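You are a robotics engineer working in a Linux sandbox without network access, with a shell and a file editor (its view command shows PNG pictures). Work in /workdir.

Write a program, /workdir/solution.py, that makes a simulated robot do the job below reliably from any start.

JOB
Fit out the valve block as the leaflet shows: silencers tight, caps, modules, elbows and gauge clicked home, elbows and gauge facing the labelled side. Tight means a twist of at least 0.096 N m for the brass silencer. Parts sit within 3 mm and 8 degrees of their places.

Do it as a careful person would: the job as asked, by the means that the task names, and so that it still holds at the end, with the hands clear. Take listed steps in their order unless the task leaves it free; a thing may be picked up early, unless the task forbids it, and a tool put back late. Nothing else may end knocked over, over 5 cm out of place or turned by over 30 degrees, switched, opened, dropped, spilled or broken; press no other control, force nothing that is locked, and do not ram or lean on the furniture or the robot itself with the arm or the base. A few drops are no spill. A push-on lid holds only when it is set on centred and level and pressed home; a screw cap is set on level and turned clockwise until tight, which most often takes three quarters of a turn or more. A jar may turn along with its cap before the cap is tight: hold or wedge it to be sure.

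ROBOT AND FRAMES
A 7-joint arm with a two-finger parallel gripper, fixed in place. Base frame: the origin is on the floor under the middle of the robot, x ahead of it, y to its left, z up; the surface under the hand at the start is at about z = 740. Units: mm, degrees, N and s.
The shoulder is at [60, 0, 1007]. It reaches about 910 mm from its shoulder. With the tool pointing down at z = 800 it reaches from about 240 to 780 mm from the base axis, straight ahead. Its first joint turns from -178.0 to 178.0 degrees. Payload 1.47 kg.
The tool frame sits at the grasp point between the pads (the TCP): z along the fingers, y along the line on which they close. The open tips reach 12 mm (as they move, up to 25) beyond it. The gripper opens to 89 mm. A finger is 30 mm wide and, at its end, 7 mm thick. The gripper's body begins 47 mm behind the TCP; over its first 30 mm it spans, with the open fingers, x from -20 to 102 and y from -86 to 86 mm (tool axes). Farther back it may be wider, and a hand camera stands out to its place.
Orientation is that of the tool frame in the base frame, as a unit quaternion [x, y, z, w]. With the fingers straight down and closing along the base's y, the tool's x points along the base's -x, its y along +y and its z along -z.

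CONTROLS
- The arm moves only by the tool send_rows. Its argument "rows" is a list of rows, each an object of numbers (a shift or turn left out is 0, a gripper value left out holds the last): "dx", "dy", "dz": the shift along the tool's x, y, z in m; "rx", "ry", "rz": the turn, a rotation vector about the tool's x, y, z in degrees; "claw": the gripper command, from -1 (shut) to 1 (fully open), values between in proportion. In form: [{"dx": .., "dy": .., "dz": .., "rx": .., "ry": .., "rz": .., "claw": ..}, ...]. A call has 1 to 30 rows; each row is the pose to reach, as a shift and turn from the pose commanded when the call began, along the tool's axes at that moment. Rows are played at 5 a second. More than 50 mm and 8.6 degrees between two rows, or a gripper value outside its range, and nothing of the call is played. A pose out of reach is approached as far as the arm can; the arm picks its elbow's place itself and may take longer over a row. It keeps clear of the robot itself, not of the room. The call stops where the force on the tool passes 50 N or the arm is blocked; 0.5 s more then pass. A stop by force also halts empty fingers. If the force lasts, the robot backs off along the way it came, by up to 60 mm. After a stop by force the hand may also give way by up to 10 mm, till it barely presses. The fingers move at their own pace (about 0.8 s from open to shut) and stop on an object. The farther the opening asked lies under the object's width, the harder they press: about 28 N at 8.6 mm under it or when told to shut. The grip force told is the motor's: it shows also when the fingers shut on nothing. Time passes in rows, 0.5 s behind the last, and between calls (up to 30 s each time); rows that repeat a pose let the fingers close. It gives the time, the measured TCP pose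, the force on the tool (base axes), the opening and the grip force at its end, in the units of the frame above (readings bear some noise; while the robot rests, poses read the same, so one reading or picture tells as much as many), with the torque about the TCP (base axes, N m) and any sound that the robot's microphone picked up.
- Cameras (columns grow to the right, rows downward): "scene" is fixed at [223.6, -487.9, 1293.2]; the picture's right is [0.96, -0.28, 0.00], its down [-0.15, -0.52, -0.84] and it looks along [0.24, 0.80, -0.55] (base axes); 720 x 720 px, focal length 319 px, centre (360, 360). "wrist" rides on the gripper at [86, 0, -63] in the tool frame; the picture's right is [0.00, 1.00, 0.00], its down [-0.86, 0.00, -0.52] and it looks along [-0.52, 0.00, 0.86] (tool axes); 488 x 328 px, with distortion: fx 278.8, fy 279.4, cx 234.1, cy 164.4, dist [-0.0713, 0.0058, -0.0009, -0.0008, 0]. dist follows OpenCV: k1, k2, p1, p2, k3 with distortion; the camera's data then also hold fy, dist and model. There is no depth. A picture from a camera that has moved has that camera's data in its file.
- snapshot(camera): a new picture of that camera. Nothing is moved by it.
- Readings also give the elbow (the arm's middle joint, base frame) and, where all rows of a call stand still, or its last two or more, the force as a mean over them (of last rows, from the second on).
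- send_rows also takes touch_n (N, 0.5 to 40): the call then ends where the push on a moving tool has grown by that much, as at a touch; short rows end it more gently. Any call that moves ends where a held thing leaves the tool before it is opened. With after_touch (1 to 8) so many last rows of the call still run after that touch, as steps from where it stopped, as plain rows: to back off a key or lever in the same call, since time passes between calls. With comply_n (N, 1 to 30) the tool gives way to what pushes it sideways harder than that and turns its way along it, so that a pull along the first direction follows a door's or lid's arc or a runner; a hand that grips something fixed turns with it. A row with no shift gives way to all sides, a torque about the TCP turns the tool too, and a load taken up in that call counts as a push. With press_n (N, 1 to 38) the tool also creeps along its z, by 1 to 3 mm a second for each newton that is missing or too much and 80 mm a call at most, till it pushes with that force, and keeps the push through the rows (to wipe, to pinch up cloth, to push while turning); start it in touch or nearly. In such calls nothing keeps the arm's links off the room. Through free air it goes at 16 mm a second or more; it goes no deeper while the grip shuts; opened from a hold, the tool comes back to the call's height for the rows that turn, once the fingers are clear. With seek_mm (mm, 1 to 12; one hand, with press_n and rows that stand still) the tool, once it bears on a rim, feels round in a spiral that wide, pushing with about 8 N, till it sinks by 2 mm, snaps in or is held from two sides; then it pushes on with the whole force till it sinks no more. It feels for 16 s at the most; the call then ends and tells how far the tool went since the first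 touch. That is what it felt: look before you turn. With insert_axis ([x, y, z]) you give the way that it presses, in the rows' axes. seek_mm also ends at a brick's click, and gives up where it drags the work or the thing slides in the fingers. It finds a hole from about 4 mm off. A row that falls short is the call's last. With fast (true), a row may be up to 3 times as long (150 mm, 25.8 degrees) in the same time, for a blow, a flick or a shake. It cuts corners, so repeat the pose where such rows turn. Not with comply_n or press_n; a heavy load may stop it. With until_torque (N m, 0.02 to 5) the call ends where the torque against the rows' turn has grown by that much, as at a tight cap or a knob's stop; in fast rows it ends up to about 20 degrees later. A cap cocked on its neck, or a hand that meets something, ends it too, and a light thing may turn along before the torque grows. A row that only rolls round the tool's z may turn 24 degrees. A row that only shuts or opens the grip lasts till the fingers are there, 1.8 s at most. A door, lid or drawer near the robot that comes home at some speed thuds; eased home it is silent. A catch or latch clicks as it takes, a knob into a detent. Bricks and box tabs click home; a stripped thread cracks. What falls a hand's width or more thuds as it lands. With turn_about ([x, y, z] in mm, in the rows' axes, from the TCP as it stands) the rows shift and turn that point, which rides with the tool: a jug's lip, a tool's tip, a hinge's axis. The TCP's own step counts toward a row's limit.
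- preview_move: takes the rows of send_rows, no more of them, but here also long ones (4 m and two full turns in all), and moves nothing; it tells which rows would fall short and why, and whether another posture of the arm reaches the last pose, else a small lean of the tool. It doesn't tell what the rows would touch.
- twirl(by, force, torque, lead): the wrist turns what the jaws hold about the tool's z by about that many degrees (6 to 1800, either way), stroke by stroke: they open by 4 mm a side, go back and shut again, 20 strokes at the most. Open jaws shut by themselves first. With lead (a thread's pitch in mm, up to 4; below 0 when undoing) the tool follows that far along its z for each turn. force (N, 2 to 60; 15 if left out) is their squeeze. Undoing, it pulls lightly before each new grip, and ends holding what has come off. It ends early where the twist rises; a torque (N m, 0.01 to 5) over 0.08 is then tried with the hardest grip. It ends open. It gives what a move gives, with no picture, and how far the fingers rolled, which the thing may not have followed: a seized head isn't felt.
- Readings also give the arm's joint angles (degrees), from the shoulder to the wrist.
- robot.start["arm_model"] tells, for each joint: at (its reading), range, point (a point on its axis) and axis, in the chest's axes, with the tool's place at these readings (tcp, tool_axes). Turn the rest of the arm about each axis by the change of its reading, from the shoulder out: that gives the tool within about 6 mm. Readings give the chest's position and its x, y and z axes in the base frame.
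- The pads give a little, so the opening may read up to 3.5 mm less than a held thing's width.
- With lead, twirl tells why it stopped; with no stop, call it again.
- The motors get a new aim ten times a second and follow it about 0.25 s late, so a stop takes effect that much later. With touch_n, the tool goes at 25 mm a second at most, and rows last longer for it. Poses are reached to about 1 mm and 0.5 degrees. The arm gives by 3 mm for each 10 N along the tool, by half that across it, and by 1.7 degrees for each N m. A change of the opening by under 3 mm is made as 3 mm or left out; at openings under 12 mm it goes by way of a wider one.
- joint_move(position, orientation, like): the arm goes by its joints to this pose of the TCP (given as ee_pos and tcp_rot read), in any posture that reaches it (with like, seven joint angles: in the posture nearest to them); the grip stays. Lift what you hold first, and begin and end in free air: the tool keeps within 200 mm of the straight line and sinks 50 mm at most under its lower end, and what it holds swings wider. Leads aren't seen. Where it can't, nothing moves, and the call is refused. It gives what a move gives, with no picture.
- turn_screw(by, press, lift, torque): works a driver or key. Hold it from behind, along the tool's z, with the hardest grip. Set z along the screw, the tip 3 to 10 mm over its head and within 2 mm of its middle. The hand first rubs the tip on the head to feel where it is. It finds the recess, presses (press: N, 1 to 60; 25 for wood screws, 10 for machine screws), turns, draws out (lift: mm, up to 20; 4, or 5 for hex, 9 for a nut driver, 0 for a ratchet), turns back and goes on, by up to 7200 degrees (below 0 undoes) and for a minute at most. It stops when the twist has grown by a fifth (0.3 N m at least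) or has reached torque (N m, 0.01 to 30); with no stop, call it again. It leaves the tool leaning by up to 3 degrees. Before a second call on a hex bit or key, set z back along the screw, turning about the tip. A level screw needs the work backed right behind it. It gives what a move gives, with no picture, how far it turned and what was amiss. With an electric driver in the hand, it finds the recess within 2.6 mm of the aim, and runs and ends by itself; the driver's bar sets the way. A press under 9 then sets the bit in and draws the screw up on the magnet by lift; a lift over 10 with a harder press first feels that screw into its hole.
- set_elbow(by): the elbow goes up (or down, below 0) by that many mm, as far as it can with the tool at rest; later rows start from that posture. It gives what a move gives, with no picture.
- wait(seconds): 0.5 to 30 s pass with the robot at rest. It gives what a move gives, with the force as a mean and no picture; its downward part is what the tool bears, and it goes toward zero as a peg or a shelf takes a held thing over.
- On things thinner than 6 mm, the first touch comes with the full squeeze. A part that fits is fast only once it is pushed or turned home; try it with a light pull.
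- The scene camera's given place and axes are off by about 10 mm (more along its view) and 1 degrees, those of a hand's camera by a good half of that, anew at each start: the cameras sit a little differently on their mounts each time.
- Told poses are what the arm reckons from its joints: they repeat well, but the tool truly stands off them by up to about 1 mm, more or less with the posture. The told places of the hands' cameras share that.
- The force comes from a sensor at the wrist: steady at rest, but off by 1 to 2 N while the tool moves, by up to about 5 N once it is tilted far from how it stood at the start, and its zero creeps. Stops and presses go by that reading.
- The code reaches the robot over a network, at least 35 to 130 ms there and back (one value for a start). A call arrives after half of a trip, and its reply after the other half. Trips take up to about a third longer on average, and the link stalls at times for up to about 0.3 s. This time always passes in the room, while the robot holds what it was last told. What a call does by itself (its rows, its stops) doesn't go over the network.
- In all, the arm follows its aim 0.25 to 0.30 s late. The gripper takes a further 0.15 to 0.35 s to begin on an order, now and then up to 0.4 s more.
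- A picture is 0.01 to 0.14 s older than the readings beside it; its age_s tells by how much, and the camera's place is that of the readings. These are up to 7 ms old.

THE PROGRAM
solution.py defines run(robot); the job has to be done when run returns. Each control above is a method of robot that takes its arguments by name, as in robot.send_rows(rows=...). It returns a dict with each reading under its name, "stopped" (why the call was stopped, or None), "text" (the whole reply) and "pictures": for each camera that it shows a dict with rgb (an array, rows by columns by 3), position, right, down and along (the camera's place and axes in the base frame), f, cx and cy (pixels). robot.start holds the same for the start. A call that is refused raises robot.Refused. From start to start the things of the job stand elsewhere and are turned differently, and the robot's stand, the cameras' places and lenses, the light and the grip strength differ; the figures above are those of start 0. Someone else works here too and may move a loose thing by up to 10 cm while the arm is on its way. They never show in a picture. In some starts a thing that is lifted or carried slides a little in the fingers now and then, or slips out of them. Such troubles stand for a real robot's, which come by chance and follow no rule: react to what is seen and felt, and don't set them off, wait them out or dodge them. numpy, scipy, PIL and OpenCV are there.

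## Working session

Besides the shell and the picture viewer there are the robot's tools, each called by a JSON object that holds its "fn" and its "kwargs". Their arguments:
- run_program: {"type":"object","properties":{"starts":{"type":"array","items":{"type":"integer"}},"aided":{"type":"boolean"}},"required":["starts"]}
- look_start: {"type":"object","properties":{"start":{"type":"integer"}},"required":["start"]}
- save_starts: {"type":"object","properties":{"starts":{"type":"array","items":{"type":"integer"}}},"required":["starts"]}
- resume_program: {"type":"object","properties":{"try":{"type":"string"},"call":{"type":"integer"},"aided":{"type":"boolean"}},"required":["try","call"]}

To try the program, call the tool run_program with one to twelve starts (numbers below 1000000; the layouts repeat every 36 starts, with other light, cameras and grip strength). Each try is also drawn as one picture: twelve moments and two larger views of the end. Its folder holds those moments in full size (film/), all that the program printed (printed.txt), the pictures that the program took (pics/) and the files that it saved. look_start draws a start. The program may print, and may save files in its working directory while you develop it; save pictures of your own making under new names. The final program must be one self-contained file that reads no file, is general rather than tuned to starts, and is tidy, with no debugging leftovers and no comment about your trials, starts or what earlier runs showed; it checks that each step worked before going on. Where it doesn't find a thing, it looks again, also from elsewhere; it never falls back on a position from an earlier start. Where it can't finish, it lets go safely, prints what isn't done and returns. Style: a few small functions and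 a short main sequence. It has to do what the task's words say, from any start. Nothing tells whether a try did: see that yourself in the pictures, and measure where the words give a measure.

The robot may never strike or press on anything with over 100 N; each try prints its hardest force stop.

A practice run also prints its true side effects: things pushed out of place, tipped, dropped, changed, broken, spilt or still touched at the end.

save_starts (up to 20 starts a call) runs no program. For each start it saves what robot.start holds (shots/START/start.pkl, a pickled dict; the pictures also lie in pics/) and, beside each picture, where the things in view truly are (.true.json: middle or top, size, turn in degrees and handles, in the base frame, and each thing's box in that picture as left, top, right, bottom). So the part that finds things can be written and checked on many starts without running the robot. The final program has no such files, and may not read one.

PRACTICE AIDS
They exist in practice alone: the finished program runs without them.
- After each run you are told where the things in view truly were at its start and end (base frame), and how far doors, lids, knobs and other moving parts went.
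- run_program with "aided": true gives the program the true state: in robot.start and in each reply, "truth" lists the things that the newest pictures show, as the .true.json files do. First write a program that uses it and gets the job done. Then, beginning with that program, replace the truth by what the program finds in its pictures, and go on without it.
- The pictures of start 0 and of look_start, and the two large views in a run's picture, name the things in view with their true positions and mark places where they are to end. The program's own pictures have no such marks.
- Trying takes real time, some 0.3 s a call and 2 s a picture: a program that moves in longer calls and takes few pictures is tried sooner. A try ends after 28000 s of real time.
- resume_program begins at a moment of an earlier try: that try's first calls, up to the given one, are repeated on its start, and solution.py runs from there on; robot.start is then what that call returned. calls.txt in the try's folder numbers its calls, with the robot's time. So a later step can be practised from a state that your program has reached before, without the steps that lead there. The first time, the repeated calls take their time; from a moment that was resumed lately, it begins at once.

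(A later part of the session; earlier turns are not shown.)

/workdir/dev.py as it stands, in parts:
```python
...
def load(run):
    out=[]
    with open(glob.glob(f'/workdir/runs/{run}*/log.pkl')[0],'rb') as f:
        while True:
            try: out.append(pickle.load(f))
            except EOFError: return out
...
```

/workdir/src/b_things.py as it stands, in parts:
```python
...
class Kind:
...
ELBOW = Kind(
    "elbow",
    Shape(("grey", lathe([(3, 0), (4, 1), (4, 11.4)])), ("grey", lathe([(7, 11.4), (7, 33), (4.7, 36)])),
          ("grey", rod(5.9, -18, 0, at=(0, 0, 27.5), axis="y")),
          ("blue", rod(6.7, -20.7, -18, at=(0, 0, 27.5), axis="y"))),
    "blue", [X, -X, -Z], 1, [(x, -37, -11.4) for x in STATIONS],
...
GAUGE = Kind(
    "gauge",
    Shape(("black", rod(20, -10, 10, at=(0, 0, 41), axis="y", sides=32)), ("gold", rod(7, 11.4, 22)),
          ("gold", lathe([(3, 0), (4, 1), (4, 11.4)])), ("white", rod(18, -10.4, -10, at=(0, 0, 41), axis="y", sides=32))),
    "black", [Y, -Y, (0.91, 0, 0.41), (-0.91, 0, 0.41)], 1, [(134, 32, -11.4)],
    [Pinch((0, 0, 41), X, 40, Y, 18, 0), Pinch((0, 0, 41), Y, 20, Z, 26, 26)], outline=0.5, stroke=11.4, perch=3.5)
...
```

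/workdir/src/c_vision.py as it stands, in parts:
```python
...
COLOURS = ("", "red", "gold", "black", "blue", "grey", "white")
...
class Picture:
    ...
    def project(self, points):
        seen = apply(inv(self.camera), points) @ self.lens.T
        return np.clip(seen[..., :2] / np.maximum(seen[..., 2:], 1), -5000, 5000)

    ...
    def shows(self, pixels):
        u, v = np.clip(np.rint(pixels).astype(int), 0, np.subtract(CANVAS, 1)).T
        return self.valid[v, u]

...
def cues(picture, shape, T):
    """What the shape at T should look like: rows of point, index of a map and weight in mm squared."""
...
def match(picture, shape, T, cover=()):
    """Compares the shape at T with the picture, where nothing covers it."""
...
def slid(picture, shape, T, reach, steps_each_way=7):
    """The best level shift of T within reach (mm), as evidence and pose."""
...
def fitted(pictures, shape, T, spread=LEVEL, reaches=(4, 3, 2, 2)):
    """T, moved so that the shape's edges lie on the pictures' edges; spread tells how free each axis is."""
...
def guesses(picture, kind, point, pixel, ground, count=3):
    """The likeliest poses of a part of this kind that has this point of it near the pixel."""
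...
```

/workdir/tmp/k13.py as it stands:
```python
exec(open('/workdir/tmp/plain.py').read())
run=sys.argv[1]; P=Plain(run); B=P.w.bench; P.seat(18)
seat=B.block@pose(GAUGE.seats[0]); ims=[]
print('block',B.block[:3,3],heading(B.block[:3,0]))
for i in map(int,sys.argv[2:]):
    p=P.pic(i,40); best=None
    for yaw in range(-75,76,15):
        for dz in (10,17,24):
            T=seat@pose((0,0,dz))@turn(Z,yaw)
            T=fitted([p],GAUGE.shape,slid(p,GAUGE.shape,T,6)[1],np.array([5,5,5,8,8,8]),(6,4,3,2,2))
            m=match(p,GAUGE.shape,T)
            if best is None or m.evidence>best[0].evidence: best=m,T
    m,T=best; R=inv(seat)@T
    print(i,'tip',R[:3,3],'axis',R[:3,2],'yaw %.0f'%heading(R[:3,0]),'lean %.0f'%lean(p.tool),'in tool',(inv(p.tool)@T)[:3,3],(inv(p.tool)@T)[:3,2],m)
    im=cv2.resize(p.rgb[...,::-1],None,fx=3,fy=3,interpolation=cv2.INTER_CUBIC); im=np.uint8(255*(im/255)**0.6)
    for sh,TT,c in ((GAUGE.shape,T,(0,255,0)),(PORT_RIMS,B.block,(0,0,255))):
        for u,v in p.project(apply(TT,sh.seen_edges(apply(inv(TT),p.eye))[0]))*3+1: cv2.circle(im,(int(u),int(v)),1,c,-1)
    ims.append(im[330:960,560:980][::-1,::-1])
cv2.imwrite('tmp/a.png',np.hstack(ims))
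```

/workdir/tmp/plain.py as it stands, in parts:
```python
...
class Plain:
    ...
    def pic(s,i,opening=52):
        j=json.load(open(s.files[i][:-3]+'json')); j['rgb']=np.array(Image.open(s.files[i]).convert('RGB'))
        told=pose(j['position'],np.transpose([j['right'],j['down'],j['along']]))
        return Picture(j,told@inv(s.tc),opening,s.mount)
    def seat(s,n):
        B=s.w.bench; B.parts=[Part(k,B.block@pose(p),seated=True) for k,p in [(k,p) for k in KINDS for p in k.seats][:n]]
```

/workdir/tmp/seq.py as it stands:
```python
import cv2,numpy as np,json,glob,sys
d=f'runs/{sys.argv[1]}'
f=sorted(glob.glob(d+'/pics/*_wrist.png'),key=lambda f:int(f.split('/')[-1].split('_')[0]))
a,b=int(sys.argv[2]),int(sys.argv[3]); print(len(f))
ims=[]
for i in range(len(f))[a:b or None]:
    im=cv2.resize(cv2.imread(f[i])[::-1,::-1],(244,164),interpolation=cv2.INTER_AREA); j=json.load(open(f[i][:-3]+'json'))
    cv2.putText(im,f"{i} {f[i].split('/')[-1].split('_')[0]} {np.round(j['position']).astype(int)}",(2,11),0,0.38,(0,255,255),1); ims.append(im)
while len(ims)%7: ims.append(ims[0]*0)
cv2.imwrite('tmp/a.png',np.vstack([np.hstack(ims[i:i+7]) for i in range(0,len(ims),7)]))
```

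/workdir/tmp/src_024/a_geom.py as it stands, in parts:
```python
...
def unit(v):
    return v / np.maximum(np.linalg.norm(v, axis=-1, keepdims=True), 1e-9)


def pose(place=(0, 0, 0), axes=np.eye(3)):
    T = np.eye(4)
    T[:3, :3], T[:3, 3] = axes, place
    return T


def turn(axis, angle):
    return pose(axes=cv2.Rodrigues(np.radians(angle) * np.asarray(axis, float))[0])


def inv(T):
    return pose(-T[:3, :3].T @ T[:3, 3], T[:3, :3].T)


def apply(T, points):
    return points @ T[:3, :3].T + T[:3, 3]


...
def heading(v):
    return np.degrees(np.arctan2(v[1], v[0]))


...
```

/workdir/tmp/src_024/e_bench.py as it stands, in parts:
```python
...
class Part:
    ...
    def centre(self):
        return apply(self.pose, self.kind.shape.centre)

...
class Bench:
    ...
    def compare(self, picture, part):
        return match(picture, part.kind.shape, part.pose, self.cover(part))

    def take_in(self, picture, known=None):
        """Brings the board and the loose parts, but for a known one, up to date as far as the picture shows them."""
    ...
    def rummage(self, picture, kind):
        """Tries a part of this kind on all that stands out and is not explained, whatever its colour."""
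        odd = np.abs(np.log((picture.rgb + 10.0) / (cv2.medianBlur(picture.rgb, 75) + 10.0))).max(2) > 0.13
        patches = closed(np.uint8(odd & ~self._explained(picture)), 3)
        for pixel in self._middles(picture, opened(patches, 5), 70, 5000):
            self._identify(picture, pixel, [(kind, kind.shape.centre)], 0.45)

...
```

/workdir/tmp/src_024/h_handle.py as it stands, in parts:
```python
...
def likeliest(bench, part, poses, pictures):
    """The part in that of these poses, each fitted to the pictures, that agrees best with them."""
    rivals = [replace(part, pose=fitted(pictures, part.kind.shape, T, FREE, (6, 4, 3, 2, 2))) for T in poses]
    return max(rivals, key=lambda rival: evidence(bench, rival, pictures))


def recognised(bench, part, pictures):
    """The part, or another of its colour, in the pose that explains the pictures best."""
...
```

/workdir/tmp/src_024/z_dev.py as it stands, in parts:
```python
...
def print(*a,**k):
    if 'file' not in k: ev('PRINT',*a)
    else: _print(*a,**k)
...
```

```bash
cd /workdir && sed -i '1i import sys' tmp/k13.py && python tmp/k13.py 025_start60 180 188 200 212; ls tmp/a.png
```

```text
block [523.55 310.68 775.13] -44.97986160048613
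180 tip [18.26 -8.1  27.81] axis [0.07 0.13 0.99] yaw 61 lean 35 in tool [ 8.59 -3.   77.84] [-0.6   0.14 -0.79] Match(evidence=np.float64(-171.92826467439198), colour=np.float64(0.7124605264499047), outline=np.float64(0.15366676078904493), visible=np.float64(0.9509304779894363))
188 tip [22.96  1.95 27.63] axis [-0.05  0.    1.  ] yaw -10 lean 35 in tool [ 7.14  7.49 80.06] [-0.54 -0.01 -0.84] Match(evidence=np.float64(-281.8279146244793), colour=np.float64(0.6340921109292659), outline=np.float64(0.19464638719279856), visible=np.float64(0.9999999996250604))
200 tip [19.48 -9.86 25.81] axis [-0.09  0.05  0.99] yaw 33 lean 30 in tool [ 2.43 -4.45 83.55] [-0.41  0.03 -0.91] Match(evidence=np.float64(-112.87307950407344), colour=np.float64(0.7151797377555481), outline=np.float64(0.1781645853332013), visible=np.float64(0.9140786186759798))
212 tip [19.75 -7.76 25.98] axis [-0.07  0.18  0.98] yaw 47 lean 30 in tool [ 3.05 -2.23 83.49] [-0.39  0.16 -0.91] Match(evidence=np.float64(-149.29189927151296), colour=np.float64(0.6844459838144894), outline=np.float64(0.18037526309946222), visible=np.float64(0.9450503221927006))
tmp/a.png
```

View /workdir/tmp/a.png

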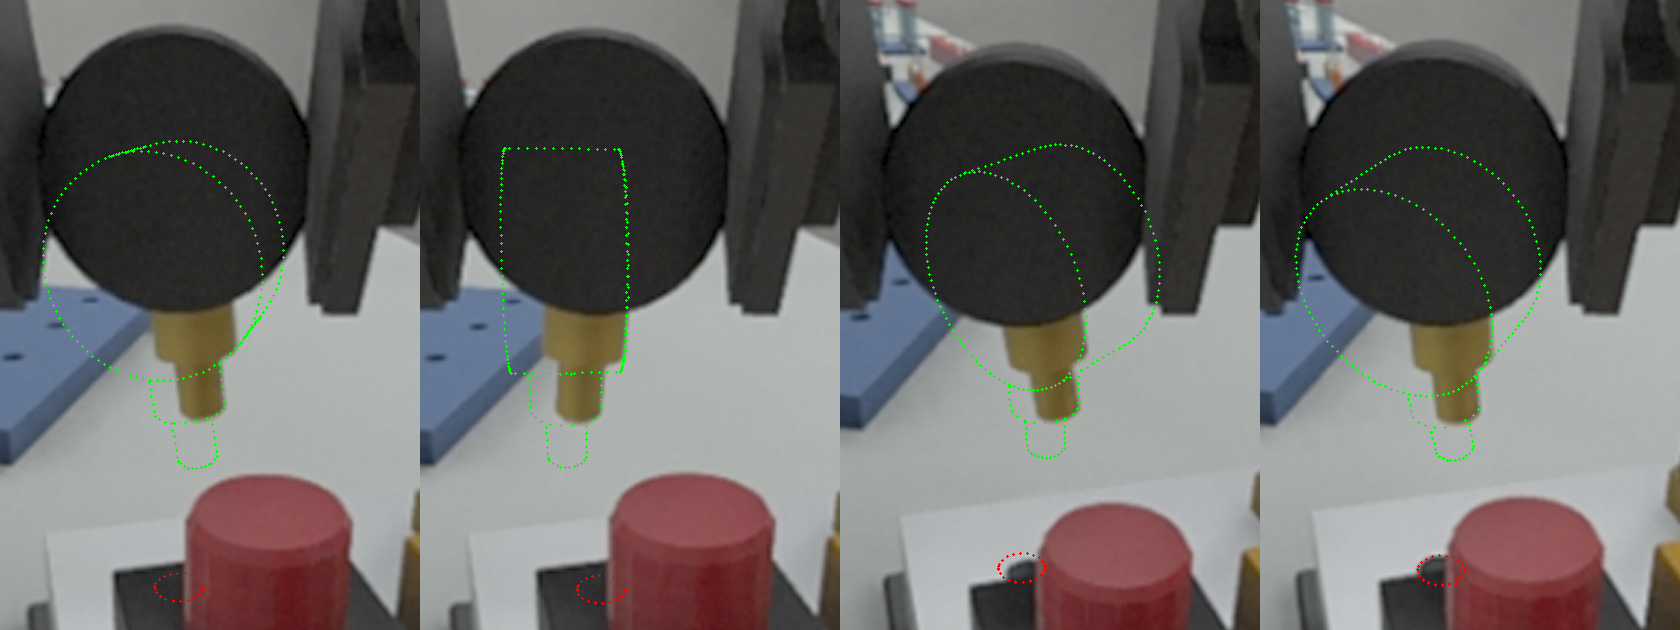

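```bash
cd /workdir && sed -i 's/for dz in (10,17,24):/for dz in (35,45,55,65,75):/; s/range(-75,76,15)/range(-75,76,15)/' tmp/k13.py && python tmp/k13.py 025_start60 180 188 200 212 | sed 's/np.float64//g' | cut -c1-200
```

```text
block [523.55 310.68 775.13] -44.97986160048613
180 tip [ 3.08 -5.08 45.15] axis [0.02 0.08 1.  ] yaw 68 lean 35 in tool [11.38 -4.01 54.79] [-0.57  0.08 -0.82] Match(evidence=(1268.8340562286385), colour=(0.9949956311566533), outline=(0.8224414612
188 tip [ 3.63  3.2  45.71] axis [-0.01 -0.09  1.  ] yaw 74 lean 35 in tool [12.35  3.71 54.36] [-0.58 -0.09 -0.81] Match(evidence=(1222.8393531266304), colour=(0.9951600103852337), outline=(0.8367438
200 tip [ 0.23 -7.39 44.47] axis [0.06 0.15 0.99] yaw 77 lean 30 in tool [ 9.8  -6.94 57.78] [-0.51  0.17 -0.85] Match(evidence=(1297.4971339319834), colour=(0.9931289226935993), outline=(0.8253364575
212 tip [ 1.24 -3.92 44.75] axis [0.03 0.07 1.  ] yaw 75 lean 30 in tool [10.11 -3.25 57.82] [-0.51  0.08 -0.86] Match(evidence=(1287.0284214399019), colour=(0.9939287376701712), outline=(0.8141139308
```

```bash
cd /workdir && cat > tmp/k14.py <<'E'
import sys
exec(open('/workdir/tmp/plain.py').read())
for run in sys.argv[1:]:
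    P=Plain(run); B=P.w.bench; seat=B.block@pose(GAUGE.seats[0]); n=len(P.files)
    for i in range(n-45,n-4):
        p=P.pic(i,40); q=apply(inv(seat),p.tool[:3,3])
        if np.hypot(*q[:2])>45 or q[2]>135 or np.linalg.norm(p.eye-seat[:3,3])>175: continue
        best=None
        for yaw in range(-75,76,15):
            for dz in (17,25,35,45,55):
                T=seat@pose((0,0,dz))@turn(Z,yaw)
                T=fitted([p],GAUGE.shape,slid(p,GAUGE.shape,T,6)[1],np.array([5,5,5,8,8,8]),(6,4,3,2,2))
                m=match(p,GAUGE.shape,T)
                if best is None or m.evidence>best[0].evidence: best=m,T
        m,T=best; R=inv(seat)@T; H=inv(p.tool)@T
        if m.outline>0.5: print(run,i-n,'tip',R[:3,3].round(1),'yaw %.0f'%heading(R[:3,0]),'roll %.1f'%np.degrees(np.arcsin(H[1,2])),'dial.y %.2f'%H[1,1],'%.2f'%m.outline,flush=True)
E
nproc; (timeout 560 python tmp/k14.py 025_start47 025_start48 025_start50 025_start51 025_start52 > tmp/o1.txt 2>&1 &) ; timeout 560 python tmp/k14.py 025_start58 025_start70 025_start71 025_start107 021_start28 > tmp/o2.txt 2>&1; sleep 5; cat tmp/o1.txt tmp/o2.txt; python tmp/seq.py 025_start71 -112 -49; cp tmp/a.png tmp/s71.png
```

```text
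2
025_start47 -6 tip [ 0.5 -2.2 43.7] yaw 1 roll -0.6 dial.y -0.02 0.74
025_start48 -6 tip [ 0.1 -6.2 49. ] yaw -21 roll -1.7 dial.y 0.36 0.57
025_start50 -6 tip [ 2.7 -0.5 44.9] yaw 72 roll -0.5 dial.y 0.06 0.82
025_start51 -6 tip [ 3.3 -1.2 43.4] yaw 75 roll 0.2 dial.y 0.00 0.79
025_start52 -6 tip [-6.8  1.6 41.9] yaw 67 roll -0.8 dial.y 0.14 0.73
025_start58 -18 tip [ 3.2  2.3 40. ] yaw 71 roll -5.7 dial.y 0.06 0.72
025_start58 -6 tip [ 1.5 -0.9 43.4] yaw 66 roll -1.6 dial.y 0.15 0.81
025_start70 -6 tip [ 2.8 -2.8 45.1] yaw 70 roll 2.8 dial.y 0.09 0.80
021_start28 -19 tip [-7.2  1.8 34.1] yaw -75 roll 4.5 dial.y 0.01 0.51
357
```

View /workdir/tmp/s71.png

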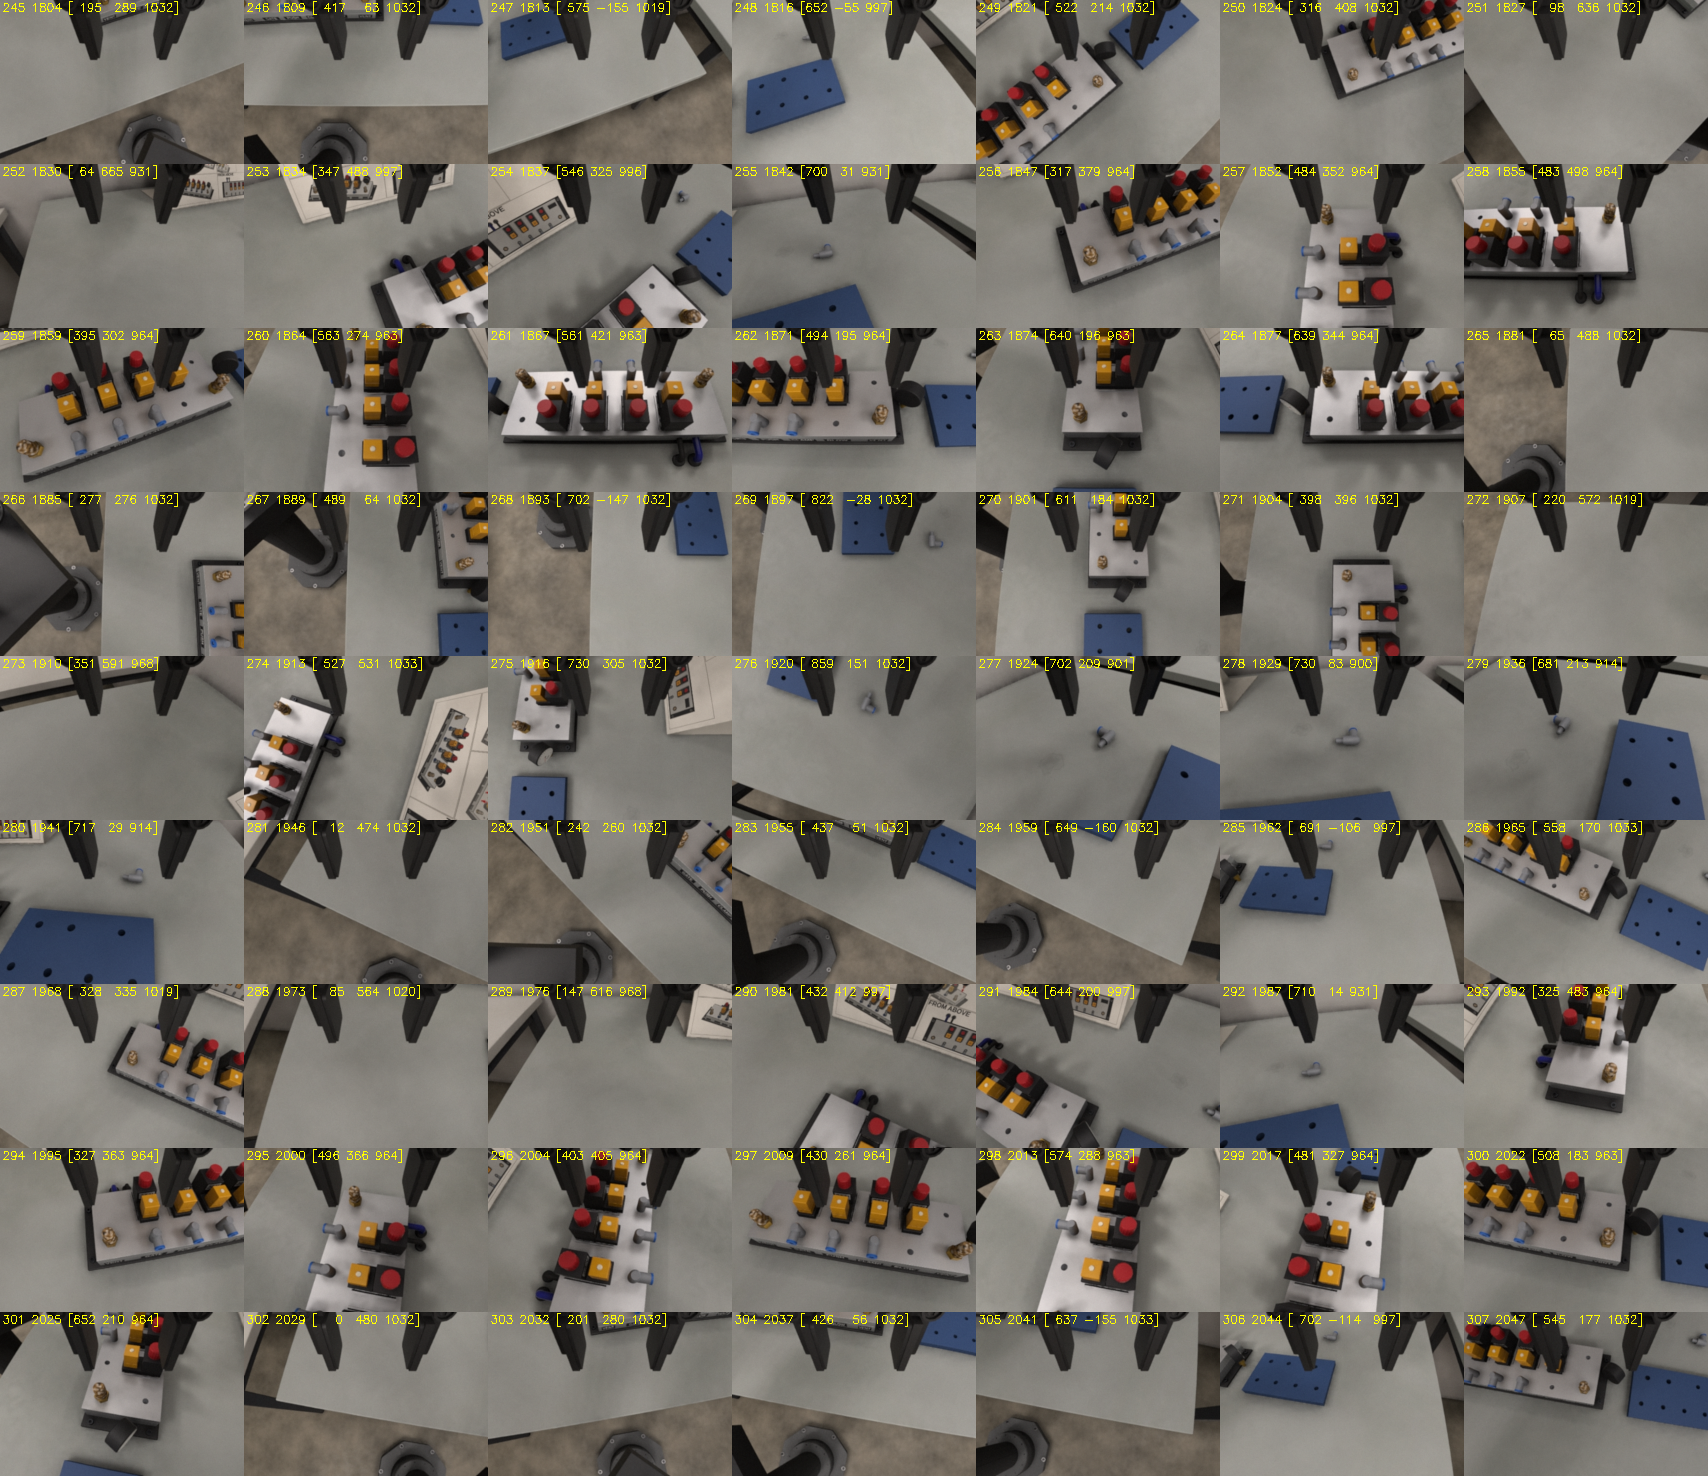

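```bash
cd /workdir && cat > tmp/k15.py <<'E'
import sys
exec(open('/workdir/tmp/plain.py').read())
run='025_start71'; P=Plain(run); B=P.w.bench; P.seat(17)
c=np.array([851,178,747.]); ims=[]; prev=None
for i in range(150,len(P.files)-8):
    j=json.load(open(P.files[i][:-3]+'json'))
    e=np.array(j['position']); d=c-e
    if np.linalg.norm(d)>420 or unit(d)@j['along']<0.75: continue
    p=P.pic(i,45); px=p.project(c)
    if not p.shows(px[None])[0]: continue
    G=[fitted([p],ELBOW.shape,T) for T in guesses(p,ELBOW,ELBOW.shape.centre,px,B.table,4)]
    T=max(G,key=lambda T:match(p,ELBOW.shape,T).evidence); m=match(p,ELBOW.shape,T)
    u,v=px.astype(int); bl=p.maps[max(v-40,0):v+40,max(u-40,0):u+40,4]
    print(i,'d %.0f'%np.linalg.norm(d),apply(T,ELBOW.shape.centre).round(),T[2,:3].round(1),'h %.0f'%heading(T[:3,2]),'ev %.0f col %.2f out %.2f vis %.2f blue %.2f n%d'%(m.evidence,m.colour,m.outline,m.visible,bl.max(),(bl>0.5).sum()))
    im=np.pad(p.rgb,((40,40),(40,40),(0,0)))[v:v+80,u:u+80,::-1]; im=cv2.resize(im,None,fx=2.5,fy=2.5,interpolation=cv2.INTER_CUBIC); cv2.putText(im,str(i),(2,12),0,0.45,(0,255,255)); ims.append(im)
while len(ims)%8: ims.append(ims[0]*0)
cv2.imwrite('tmp/a.png',np.vstack([np.hstack(ims[i:i+8]) for i in range(0,len(ims),8)]))
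E
python tmp/k15.py
```

```text
163 d 216 [852. 179. 747.] [ 1. -0.  0.] h -47 ev 128 col 0.56 out 0.51 vis 1.00 blue 1.00 n41
164 d 217 [852. 178. 747.] [ 1. -0.  0.] h -49 ev 23 col 0.57 out 0.43 vis 1.00 blue 1.00 n34
165 d 241 [851. 179. 747.] [ 1. -0.  0.] h -46 ev 53 col 0.41 out 0.51 vis 0.75 blue 0.99 n9
166 d 261 [855. 176. 747.] [-1. -0.  0.] h -134 ev -52 col 0.40 out 0.42 vis 1.00 blue 0.71 n12
190 d 366 [851. 180. 747.] [ 1. -0.  0.] h -46 ev 144 col 0.49 out 0.53 vis 0.97 blue 0.92 n25
212 d 366 [851. 180. 747.] [ 1. -0.  0.] h -46 ev 119 col 0.42 out 0.53 vis 0.96 blue 0.90 n26
213 d 300 [853. 177. 747.] [ 1. -0. -0.] h -59 ev -33 col 0.47 out 0.42 vis 1.00 blue 0.64 n8
219 d 217 [852. 179. 747.] [ 1. -0.  0.] h -46 ev 93 col 0.48 out 0.51 vis 1.00 blue 1.00 n41
220 d 217 [854. 179. 747.] [1. 0. 0.] h -49 ev -60 col 0.42 out 0.42 vis 1.00 blue 1.00 n36
221 d 241 [851. 179. 747.] [ 1. -0.  0.] h -46 ev 39 col 0.40 out 0.50 vis 0.76 blue 1.00 n11
222 d 260 [851. 177. 747.] [ 1. -0. -0.] h -51 ev -20 col 0.54 out 0.41 vis 1.00 blue 0.80 n19
236 d 345 [853. 179. 747.] [1. 0. 0.] h -49 ev -70 col 0.36 out 0.43 vis 1.00 blue 0.78 n14
243 d 257 [853. 179. 747.] [ 1.  0. -0.] h -47 ev -61 col 0.41 out 0.42 vis 1.00 blue 0.82 n19
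255 d 279 [852. 177. 747.] [ 1. -0. -0.] h -56 ev -73 col 0.42 out 0.40 vis 1.00 blue 0.61 n5
269 d 353 [852. 181. 747.] [ 1.  0. -0.] h -63 ev 7 col 0.67 out 0.39 vis 1.00 blue 1.00 n31
276 d 286 [851. 178. 747.] [1. 0. 0.] h -45 ev 53 col 0.73 out 0.41 vis 1.00 blue 1.00 n38
277 d 217 [852. 179. 747.] [ 1. -0.  0.] h -47 ev 78 col 0.55 out 0.48 vis 1.00 blue 1.00 n46
278 d 217 [853. 179. 747.] [ 1. -0.  0.] h -49 ev -49 col 0.45 out 0.42 vis 1.00 blue 1.00 n35
279 d 241 [851. 179. 747.] [ 1. -0.  0.] h -46 ev 50 col 0.44 out 0.49 vis 0.76 blue 1.00 n11
280 d 261 [853. 179. 747.] [ 1.  0. -0.] h -49 ev -63 col 0.35 out 0.43 vis 1.00 blue 0.75 n13
285 d 410 [859. 179. 747.] [-1. -0.  0.] h -132 ev 40 col 0.63 out 0.46 vis 0.62 blue 0.45 n0
292 d 284 [853. 178. 747.] [ 1. -0.  0.] h -53 ev -36 col 0.47 out 0.42 vis 1.00 blue 0.58 n5
306 d 412 [854. 180. 747.] [ 1.  0. -0.] h -51 ev -85 col 0.29 out 0.43 vis 1.00 blue 0.45 n0
312 d 350 [851. 180. 747.] [ 1. -0.  0.] h -46 ev 117 col 0.36 out 0.56 vis 0.70 blue 0.97 n21
313 d 290 [852. 177. 747.] [ 1. -0. -0.] h -58 ev -48 col 0.44 out 0.42 vis 1.00 blue 0.55 n3
322 d 338 [850. 177. 747.] [ 1. -0.  0.] h -47 ev -63 col 0.53 out 0.39 vis 1.00 blue 0.87 n19
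329 d 244 [851. 178. 747.] [ 1.  0. -0.] h -50 ev 168 col 0.62 out 0.52 vis 1.00 blue 1.00 n37
330 d 217 [851. 178. 747.] [ 1.  0. -0.] h -50 ev 149 col 0.66 out 0.50 vis 1.00 blue 1.00 n46
331 d 216 [851. 177. 747.] [ 1.  0. -0.] h -50 ev 1 col 0.61 out 0.41 vis 1.00 blue 1.00 n31
332 d 158 [852. 178. 747.] [ 1.  0. -0.] h -50 ev 138 col 0.67 out 0.49 vis 1.00 blue 1.00 n136
348 d 370 [827. 194. 758.] [-0.  0.  1.] h 71 ev 39 col 0.01 out 0.59 vis 0.38 blue 0.45 n0
```

View /workdir/tmp/a.png

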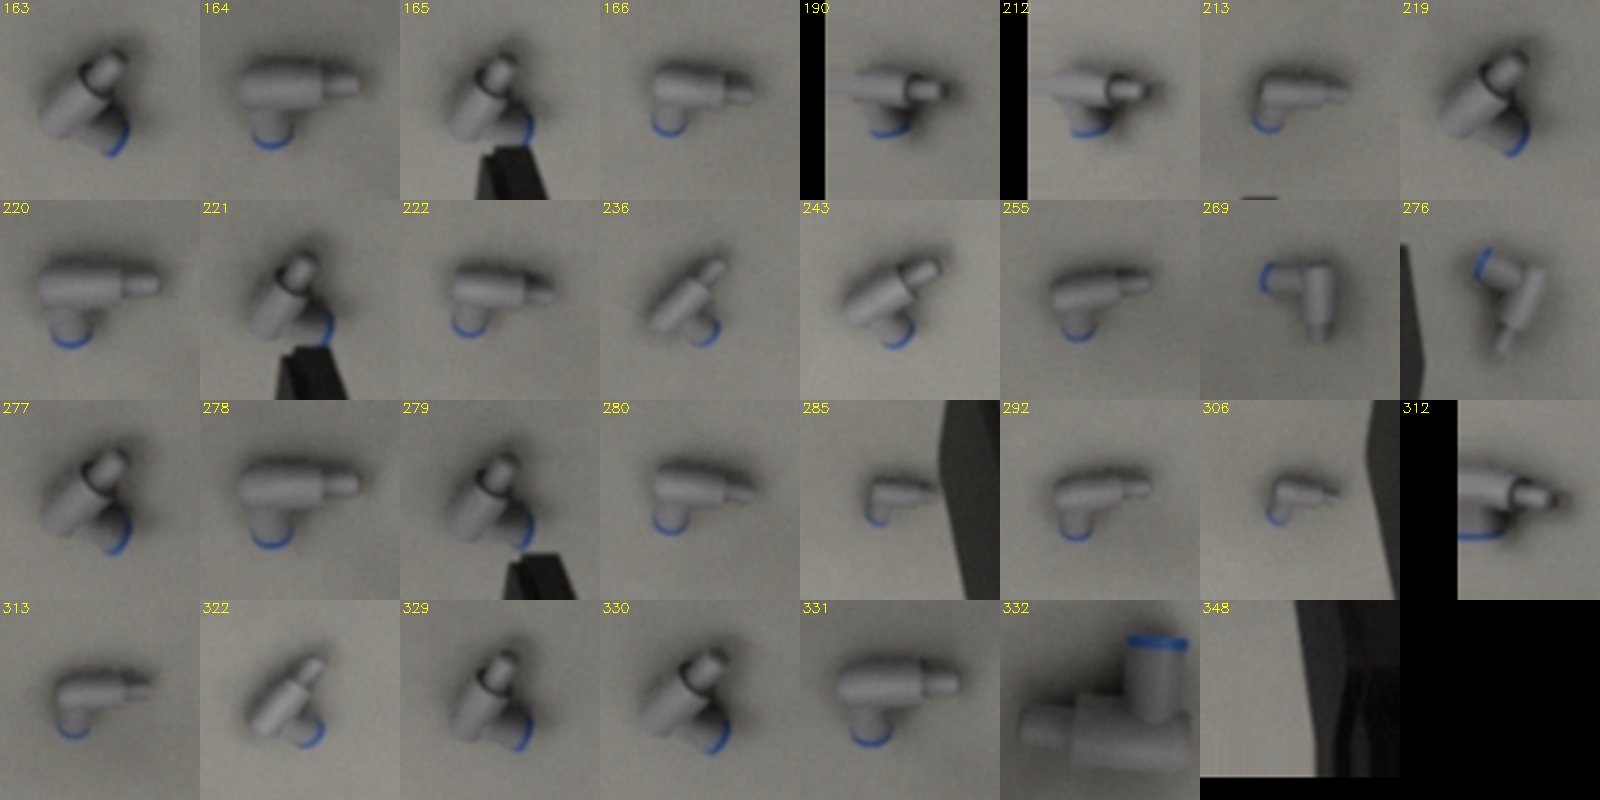

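```bash
cd /workdir && cat > tmp/k16.py <<'E'
import sys
exec(open('/workdir/tmp/plain.py').read())
run='025_start71'; P=Plain(run); B=P.w.bench; P.seat(17)
ps=[P.pic(i,45) for i in (330,331,332)]
c=np.array([851,178,747.])
G=guesses(ps[0],ELBOW,ELBOW.shape.centre,ps[0].project(c),B.table,4)
T=likeliest(B,Part(ELBOW,G[0]),G,ps).pose; ims=[]
for i in (163,164,219,220,277,278,330,331):
    p=P.pic(i,45); pts,ix,w=cues(p,ELBOW.shape,T); px=p.project(pts); u,v=np.rint(px).astype(int).T; val=p.maps[v,u,ix]
    dil=cv2.dilate(p.maps[...,4].copy(),np.ones((3,3)))
    print(i,*['%s w%.0f n%d %.2f'%(COLOURS[k],w[ix==k].sum(),(ix==k).sum(),(val*w)[ix==k].sum()/w[ix==k].sum()) for k in (4,5)],'dil %.2f'%((dil[v,u]*w)[ix==4].sum()/w[ix==4].sum()))
    u0,v0=p.project(c).astype(int); row=[]
    for m in (p.rgb[...,::-1],np.dstack([np.uint8(255*p.maps[...,4]),np.uint8(255*p.maps[...,5])//2,np.uint8(255*p.maps[...,5])//2])):
        im=cv2.resize(m[v0-35:v0+35,u0-35:u0+35].copy(),None,fx=3,fy=3,interpolation=cv2.INTER_NEAREST)
        for (a,b),k in zip((px-(u0-35,v0-35)+0.5)*3,ix):
            if k in (4,5): cv2.circle(im,(int(a),int(b)),1,(0,0,255) if k==4 else (0,255,0),-1)
        row.append(im)
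    ims.append(np.vstack(row))
cv2.imwrite('tmp/a.png',np.hstack(ims))
E
python tmp/k16.py
```

```text
163 blue w180 n9 0.68 grey w193 n95 0.59 dil 0.91
164 blue w210 n10 0.47 grey w207 n95 0.77 dil 0.61
219 blue w180 n9 0.70 grey w193 n95 0.60 dil 0.91
220 blue w210 n10 0.48 grey w206 n94 0.74 dil 0.63
277 blue w180 n9 0.65 grey w193 n95 0.60 dil 0.91
278 blue w209 n10 0.51 grey w206 n94 0.75 dil 0.63
330 blue w180 n9 0.66 grey w193 n95 0.60 dil 0.87
331 blue w209 n10 0.48 grey w206 n94 0.73 dil 0.63
```

```bash
cd /workdir && cat > tmp/k17.py <<'E'
import sys
exec(open('/workdir/tmp/plain.py').read())
run='025_start71'; P=Plain(run); B=P.w.bench
Kind.fits=lambda s,a: a.colour>(0.25 if s is ELBOW else 0.6) and a.outline>s.outline
a,b=int(sys.argv[1]),int(sys.argv[2])
for i in range(a,b):
    P.seat(17); p=P.pic(i,45); B.take_in(p); n=len(B.parts); B.rummage(p,ELBOW)
    for k,q in enumerate(B.parts):
        if q.kind is ELBOW and not q.seated:
            m=B.compare(p,q); print(i,'R' if k>=n else 'T','true' if np.linalg.norm(q.centre-(851,178,747))<15 else 'FALSE',q.centre.round(),'col %.2f out %.2f vis %.2f'%(m.colour,m.outline,m.visible),flush=True)
E
(timeout 570 python tmp/k17.py 219 275 > tmp/o1.txt 2>&1 &) ; timeout 570 python tmp/k17.py 275 330 > tmp/o2.txt 2>&1; sleep 8; cat tmp/o1.txt tmp/o2.txt
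```

```text
219 T true [852. 179. 747.] col 0.50 out 0.49 vis 1.00
220 T true [853. 179. 747.] col 0.43 out 0.42 vis 1.00
221 R true [851. 179. 747.] col 0.40 out 0.50 vis 0.76
222 T true [854. 180. 747.] col 0.41 out 0.43 vis 1.00
223 R FALSE [436. 493. 758.] col 0.34 out 0.39 vis 0.80
223 R FALSE [450. 474. 793.] col 0.60 out 0.38 vis 1.00
223 R FALSE [359. 432. 793.] col 0.27 out 0.54 vis 0.52
223 R FALSE [620. 284. 793.] col 0.77 out 0.52 vis 0.60
224 R FALSE [576. 184. 782.] col 0.91 out 0.44 vis 0.51
228 R FALSE [396. 365. 793.] col 0.28 out 0.39 vis 0.96
229 R FALSE [615. 154. 758.] col 0.79 out 0.62 vis 0.48
234 R FALSE [540. 198. 793.] col 0.48 out 0.43 vis 1.00
236 T true [853. 179. 747.] col 0.33 out 0.43 vis 1.00
241 R FALSE [444. 496. 758.] col 0.51 out 0.40 vis 1.00
242 R true [851. 180. 747.] col 0.65 out 0.52 vis 0.50
243 T true [853. 179. 747.] col 0.41 out 0.42 vis 1.00
250 R FALSE [414. 360. 782.] col 0.26 out 0.39 vis 0.49
250 R FALSE [492. 270. 793.] col 0.25 out 0.41 vis 0.57
250 R FALSE [435. 492. 758.] col 0.33 out 0.50 vis 0.75
253 R FALSE [444. 361. 793.] col 0.43 out 0.39 vis 0.45
253 R FALSE [435. 492. 758.] col 0.17 out 0.36 vis 0.78
253 R FALSE [451. 467. 782.] col 0.54 out 0.37 vis 1.00
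254 T true [847. 182. 747.] col 0.33 out 0.51 vis 1.00
255 R true [855. 175. 747.] col 0.35 out 0.37 vis 1.00
258 R FALSE [461. 328. 782.] col 0.26 out 0.43 vis 0.58
259 R FALSE [655. 179. 773.] col 0.94 out 0.39 vis 0.50
261 R FALSE [469. 452. 793.] col 0.26 out 0.38 vis 1.00
267 R FALSE [722. 148. 762.] col 0.98 out 0.43 vis 0.47
269 T true [853. 179. 747.] col 0.48 out 0.47 vis 1.00
274 R FALSE [479. 327. 793.] col 0.40 out 0.38 vis 0.51
274 R FALSE [451. 491. 758.] col 0.54 out 0.41 vis 0.90
275 R FALSE [703. 183. 762.] col 0.55 out 0.37 vis 1.00
276 T true [851. 178. 747.] col 0.73 out 0.40 vis 1.00
277 T true [851. 179. 747.] col 0.57 out 0.48 vis 1.00
278 T true [853. 179. 747.] col 0.52 out 0.41 vis 1.00
279 R true [851. 179. 747.] col 0.44 out 0.50 vis 0.76
280 T true [853. 179. 747.] col 0.35 out 0.43 vis 1.00
283 R FALSE [643. 195. 747.] col 0.77 out 0.46 vis 0.47
285 R true [858. 179. 747.] col 0.62 out 0.46 vis 0.61
290 R FALSE [461. 459. 782.] col 0.43 out 0.48 vis 0.88
291 R true [851. 180. 747.] col 0.57 out 0.58 vis 0.49
292 R true [852. 177. 747.] col 0.45 out 0.42 vis 1.00
296 R FALSE [439. 486. 758.] col 0.66 out 0.43 vis 0.53
296 R FALSE [454. 453. 793.] col 0.44 out 0.44 vis 0.84
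296 R FALSE [437. 340. 793.] col 0.57 out 0.56 vis 1.00
305 R FALSE [625.  89. 758.] col 0.34 out 0.41 vis 1.00
305 R FALSE [730.  13. 758.] col 0.76 out 0.41 vis 1.00
306 R FALSE [743.  96. 773.] col 0.84 out 0.38 vis 0.50
306 R true [854. 180. 747.] col 0.29 out 0.44 vis 1.00
307 R FALSE [638. 159. 762.] col 0.46 out 0.38 vis 1.00
307 R true [852. 180. 747.] col 0.46 out 0.44 vis 0.97
308 R FALSE [435. 492. 758.] col 0.33 out 0.55 vis 0.73
311 R FALSE [422. 488. 793.] col 0.53 out 0.39 vis 1.00
312 R true [851. 180. 747.] col 0.39 out 0.56 vis 0.70
313 R true [850. 176. 747.] col 0.43 out 0.40 vis 1.00
314 R FALSE [421. 347. 793.] col 0.36 out 0.44 vis 0.95
314 R FALSE [433. 494. 758.] col 0.31 out 0.49 vis 0.77
314 R FALSE [465. 308. 793.] col 0.31 out 0.53 vis 0.77
314 R FALSE [686. 208. 758.] col 0.69 out 0.54 vis 0.99
315 R FALSE [457. 451. 793.] col 0.50 out 0.45 vis 0.79
320 R FALSE [455. 295. 782.] col 0.81 out 0.37 vis 0.63
320 R FALSE [541. 198. 793.] col 0.41 out 0.43 vis 1.00
321 R FALSE [638. 134. 773.] col 0.99 out 0.37 vis 0.48
322 T true [853. 179. 747.] col 0.39 out 0.44 vis 1.00
323 R FALSE [655. 113. 773.] col 0.99 out 0.40 vis 0.45
327 R FALSE [442. 498. 758.] col 0.49 out 0.42 vis 1.00
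327 R FALSE [444. 467. 782.] col 0.57 out 0.38 vis 0.75
327 R FALSE [417. 412. 793.] col 0.39 out 0.37 vis 0.57
328 R FALSE [621. 156. 747.] col 0.49 out 0.51 vis 0.91
329 T true [851. 178. 747.] col 0.63 out 0.51 vis 1.00
```

View /workdir/tmp/a.png

```text
The path /workdir/tmp/a.png does not exist. Please provide a valid path.
```

```bash
cd /workdir && python tmp/k16.py >/dev/null && cp tmp/a.png tmp/b.png; cat dev.py | head -60
```

```text
import os; os.environ['OMP_NUM_THREADS']=os.environ['OPENBLAS_NUM_THREADS']='1'
import glob,pickle,json,time
for f in sorted(glob.glob('/workdir/src/[a-y]_*.py')): exec(compile(open(f).read(),f,'exec'))
np.set_printoptions(precision=2,suppress=True,linewidth=180)
def toolof(r): return pose(r['ee_pos'],Rotation.from_quat(r['tcp_rot']).as_matrix())
def draw(pic,items,zoom=2,centre=None,half=60):
    if centre is None: M=np.array([[zoom,0,0],[0,zoom,0]],float); size=(int(CANVAS[0]*zoom),int(CANVAS[1]*zoom))
    else:
        c=pic.project(np.array(centre,float)).round(); M=np.array([[zoom,0,zoom*(half-c[0])],[0,zoom,zoom*(half-c[1])]],float); size=(int(2*half*zoom),)*2
    im=pic.rgb.copy(); im[~pic.valid]=im[~pic.valid]//2+np.array([0,0,40],np.uint8)
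    im=cv2.warpAffine(im,M,size,flags=cv2.INTER_CUBIC)[...,::-1]; im=(255*(im/255)**0.7).astype(np.uint8).copy()
    for k,(shape,T,*col) in enumerate(items):
        P,D=shape.seen_edges(apply(inv(T),pic.eye))
        for u in np.clip(pic.project(apply(T,P))@M[:,:2].T+M[:,2],-9999,9999): cv2.circle(im,tuple(map(int,u*8)),6,col[0] if col else (0,255,0),-1,cv2.LINE_AA,3)
    return im[::-1,::-1].copy()
def label(im,t,y=14): cv2.putText(im,str(t),(3,y),0,0.45,(0,255,255),1); return im
def sheet(ims,cols,name='/workdir/tmp/a.png'):
    ims=list(ims)
    while len(ims)%cols: ims.append(ims[0]*0)
    cv2.imwrite(name,np.vstack([np.hstack(ims[i:i+cols]) for i in range(0,len(ims),cols)]))
def yawof(T): return np.degrees(np.arctan2(T[1,0],T[0,0]))
def startpic(s):
    d=pickle.load(open(f'/workdir/shots/{s}/start.pkl','rb')); return Picture(d['pictures']['wrist'],toolof(d),d['grip_width'],np.eye(4))
def truth(s):
    th={}
    for c in ('scene','wrist'):
        for t in json.load(open(f'/workdir/shots/{s}/pics/000_{c}.true.json'))['things']: th[(t['name'],tuple(t['centre']))]=t
    return list(th.values())
if os.path.exists('/workdir/tmp/a.png'): os.remove('/workdir/tmp/a.png')
KN={k.name:k for k in KINDS}
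def load(run):
    out=[]
    with open(glob.glob(f'/workdir/runs/{run}*/log.pkl')[0],'rb') as f:
        while True:
            try: out.append(pickle.load(f))
            except EOFError: return out
def pic(r,mount=None): return Picture(r['shot'],r['tool'],r['opening'],r['mount'] if mount is None else mount)
class FakeRobot:
    def __init__(s,n): s.start=pickle.load(open(f'/workdir/shots/{n}/start.pkl','rb'))
def workerat(run,n):
    s=int(run.split('start')[1])%36; L=load(run); r=L[n]
    w=Worker(FakeRobot(s)); w.mount=r['mount']; B=w.bench; B.block=r['block']; B.leaflet=r['leaflet']
    B.parts=[Part(KN[q[0]],q[1],q[3],q[2]) for q in r['parts']]
    w.arm.tool=w.arm.aim=r['tool']; w.arm.opening=r['opening']; w.arm.joints=r.get('joints') if 'joints' in r else w.arm.posture(r['tool'])
    if 'board' in r: B.board=np.unpackbits(np.frombuffer(__import__('zlib').decompress(r['board']),np.uint8)).reshape(B.board.shape)>0
    return w,L
```

View /workdir/tmp/b.png

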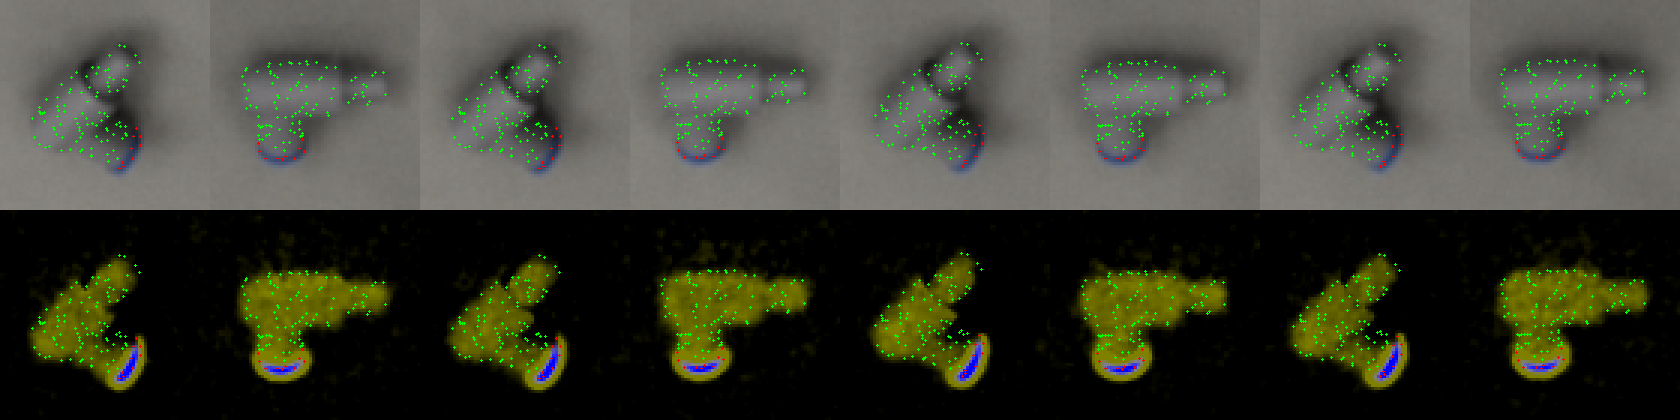

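```bash
cd /workdir && cat > tmp/k17.py <<'E'
import sys
exec(open('/workdir/tmp/plain.py').read())
run='025_start71'; P=Plain(run); B=P.w.bench
K=int(sys.argv[1]); cm=colour_maps
def colour_maps(light):
    m=cm(light); m[4]=cv2.dilate(m[4],np.ones((K,K))); return m
out={'Ttrue':[],'Rtrue':[],'TFALSE':[],'RFALSE':[]}
for i in range(219,330):
    P.seat(17); p=P.pic(i,45); B.take_in(p); n=len(B.parts); B.rummage(p,ELBOW)
    for k,q in enumerate(B.parts):
        if q.kind is ELBOW and not q.seated:
            m=B.compare(p,q); out[('R' if k>=n else 'T')+('true' if np.linalg.norm(q.centre-(851,178,747))<15 else 'FALSE')].append('%d:%.2f'%(i,m.colour))
for k,v in out.items(): print(K,k,len(v),*v)
for a in (163,219,277,330):
    P.seat(17); ps=[P.pic(i,45) for i in (a,a+1)]; c=np.array([851,178,747.])
    G=guesses(ps[0],ELBOW,ELBOW.shape.centre,ps[0].project(c),B.table,4); q=recognised(B,Part(ELBOW,G[0]),ps)
    print(a,q.centre,q.pose[2,:3],'%.0f'%heading(q.pose[:3,2]),['%.2f %.2f'%(m.colour,m.outline) for m in (B.compare(p,q) for p in ps)])
E
(timeout 570 python tmp/k17.py 3 > tmp/o1.txt 2>&1 &) ; timeout 570 python tmp/k17.py 5 > tmp/o2.txt 2>&1; sleep 8; cat tmp/o1.txt tmp/o2.txt;  timeout 250 python tmp/k17.py 1
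```

```text
3 Ttrue 7 219:0.62 220:0.64 269:0.72 276:0.77 277:0.70 278:0.68 329:0.74
3 Rtrue 2 242:0.65 285:0.62
3 TFALSE 0
3 RFALSE 24 223:0.63 223:0.88 224:0.95 226:0.75 229:0.96 249:0.69 249:0.85 253:0.64 259:0.95 267:0.98 270:0.98 279:0.92 283:0.76 295:0.73 296:0.65 305:0.81 311:0.62 312:0.85 314:0.82 320:0.77 321:0.99 323:0.73 323:0.99 327:0.75
163 [852.68 178.79 746.58] [ 0.98 -0.21 -0.03] -46 ['0.63 0.49', '0.67 0.43']
219 [853.25 178.52 746.23] [0.97 0.16 0.17] -47 ['0.61 0.48', '0.69 0.43']
277 [853.17 178.48 746.18] [0.97 0.15 0.17] -47 ['0.65 0.45', '0.69 0.44']
330 [852.51 178.8  746.29] [ 1.   -0.02  0.02] -47 ['0.64 0.48', '0.66 0.42']
5 Ttrue 12 219:0.71 220:0.78 222:0.69 236:0.62 243:0.66 269:0.81 276:0.79 277:0.71 278:0.79 280:0.60 322:0.67 329:0.78
5 Rtrue 5 242:0.65 285:0.62 291:0.63 307:0.67 312:0.64
5 TFALSE 0
5 RFALSE 24 223:0.73 223:0.91 226:0.78 229:0.99 249:0.71 249:0.93 253:0.65 259:0.95 264:0.78 267:0.98 270:1.00 279:0.95 283:0.77 295:0.78 296:0.62 296:0.68 305:0.82 314:0.85 315:0.60 320:0.77 321:0.99 323:0.75 323:0.99 327:0.80
163 [852.68 178.79 746.58] [ 0.98 -0.21 -0.03] -46 ['0.77 0.49', '0.81 0.43']
219 [853.27 178.49 746.18] [0.97 0.16 0.17] -47 ['0.73 0.47', '0.74 0.43']
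277 [852.64 178.85 746.63] [ 1.   -0.01  0.02] -47 ['0.73 0.47', '0.80 0.40']
330 [852.51 178.8  746.29] [ 1.   -0.02  0.02] -47 ['0.75 0.48', '0.78 0.42']
Still running in the background as job /tmp/bash_jobs.1000/9de13e151420 (pid 8710).
```

```bash
cd /workdir && cat sub.py; grep -n "maps" src/[a-y]_*.py
```

```text
def sub(f,a,b,n=1):
    import glob
    f=glob.glob('/workdir/src/'+f+'_*.py')[0] if len(f)==1 else f
    s=open(f).read(); assert a in s,(f,a); open(f,'w').write(s.replace(a,b) if n==0 else s.replace(a,b,n))
def cut(f,start,end,new):
    import glob
    f=glob.glob('/workdir/src/'+f+'_*.py')[0]
    s=open(f).read(); i=s.index(start); j=len(s) if end is None else s.index(end,i+1); open(f,'w').write(s[:i]+new+s[j:])
src/c_vision.py:23:def colour_maps(light):
src/c_vision.py:34:def edge_maps(tone):
src/c_vision.py:38:    maps = []
src/c_vision.py:41:        maps.append(excess / (excess + 0.03))
src/c_vision.py:42:    return maps
src/c_vision.py:46:    """A picture of the wrist camera, without distortion, with maps of its colours and edges."""
src/c_vision.py:63:        self.maps = np.dstack(colour_maps(light) + edge_maps(self.tone))
src/c_vision.py:64:        self.maps[~self.valid] = 0.45
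src/c_vision.py:142:    values, edge, used = picture.maps[v, u, index[seen]], index[seen] >= len(COLOURS), weights[seen]
src/c_vision.py:155:    values = picture.maps[np.clip(v + dv, 0, CANVAS[1] - 1), np.clip(u + du, 0, CANVAS[0] - 1), index]
src/c_vision.py:261:    field = np.dstack(edge_maps(picture.plan_view(picture.tone, frame, size))) @ np.c_[np.cos(angles), np.sin(angles)]
src/e_bench.py:126:            patches = np.uint8((picture.maps[..., COLOURS.index(colour)] > 0.5) & ~self._explained(picture))
src/e_bench.py:139:        blue = np.uint8((picture.maps[..., COLOURS.index("blue")] > 0.6) & ~fixed)
```

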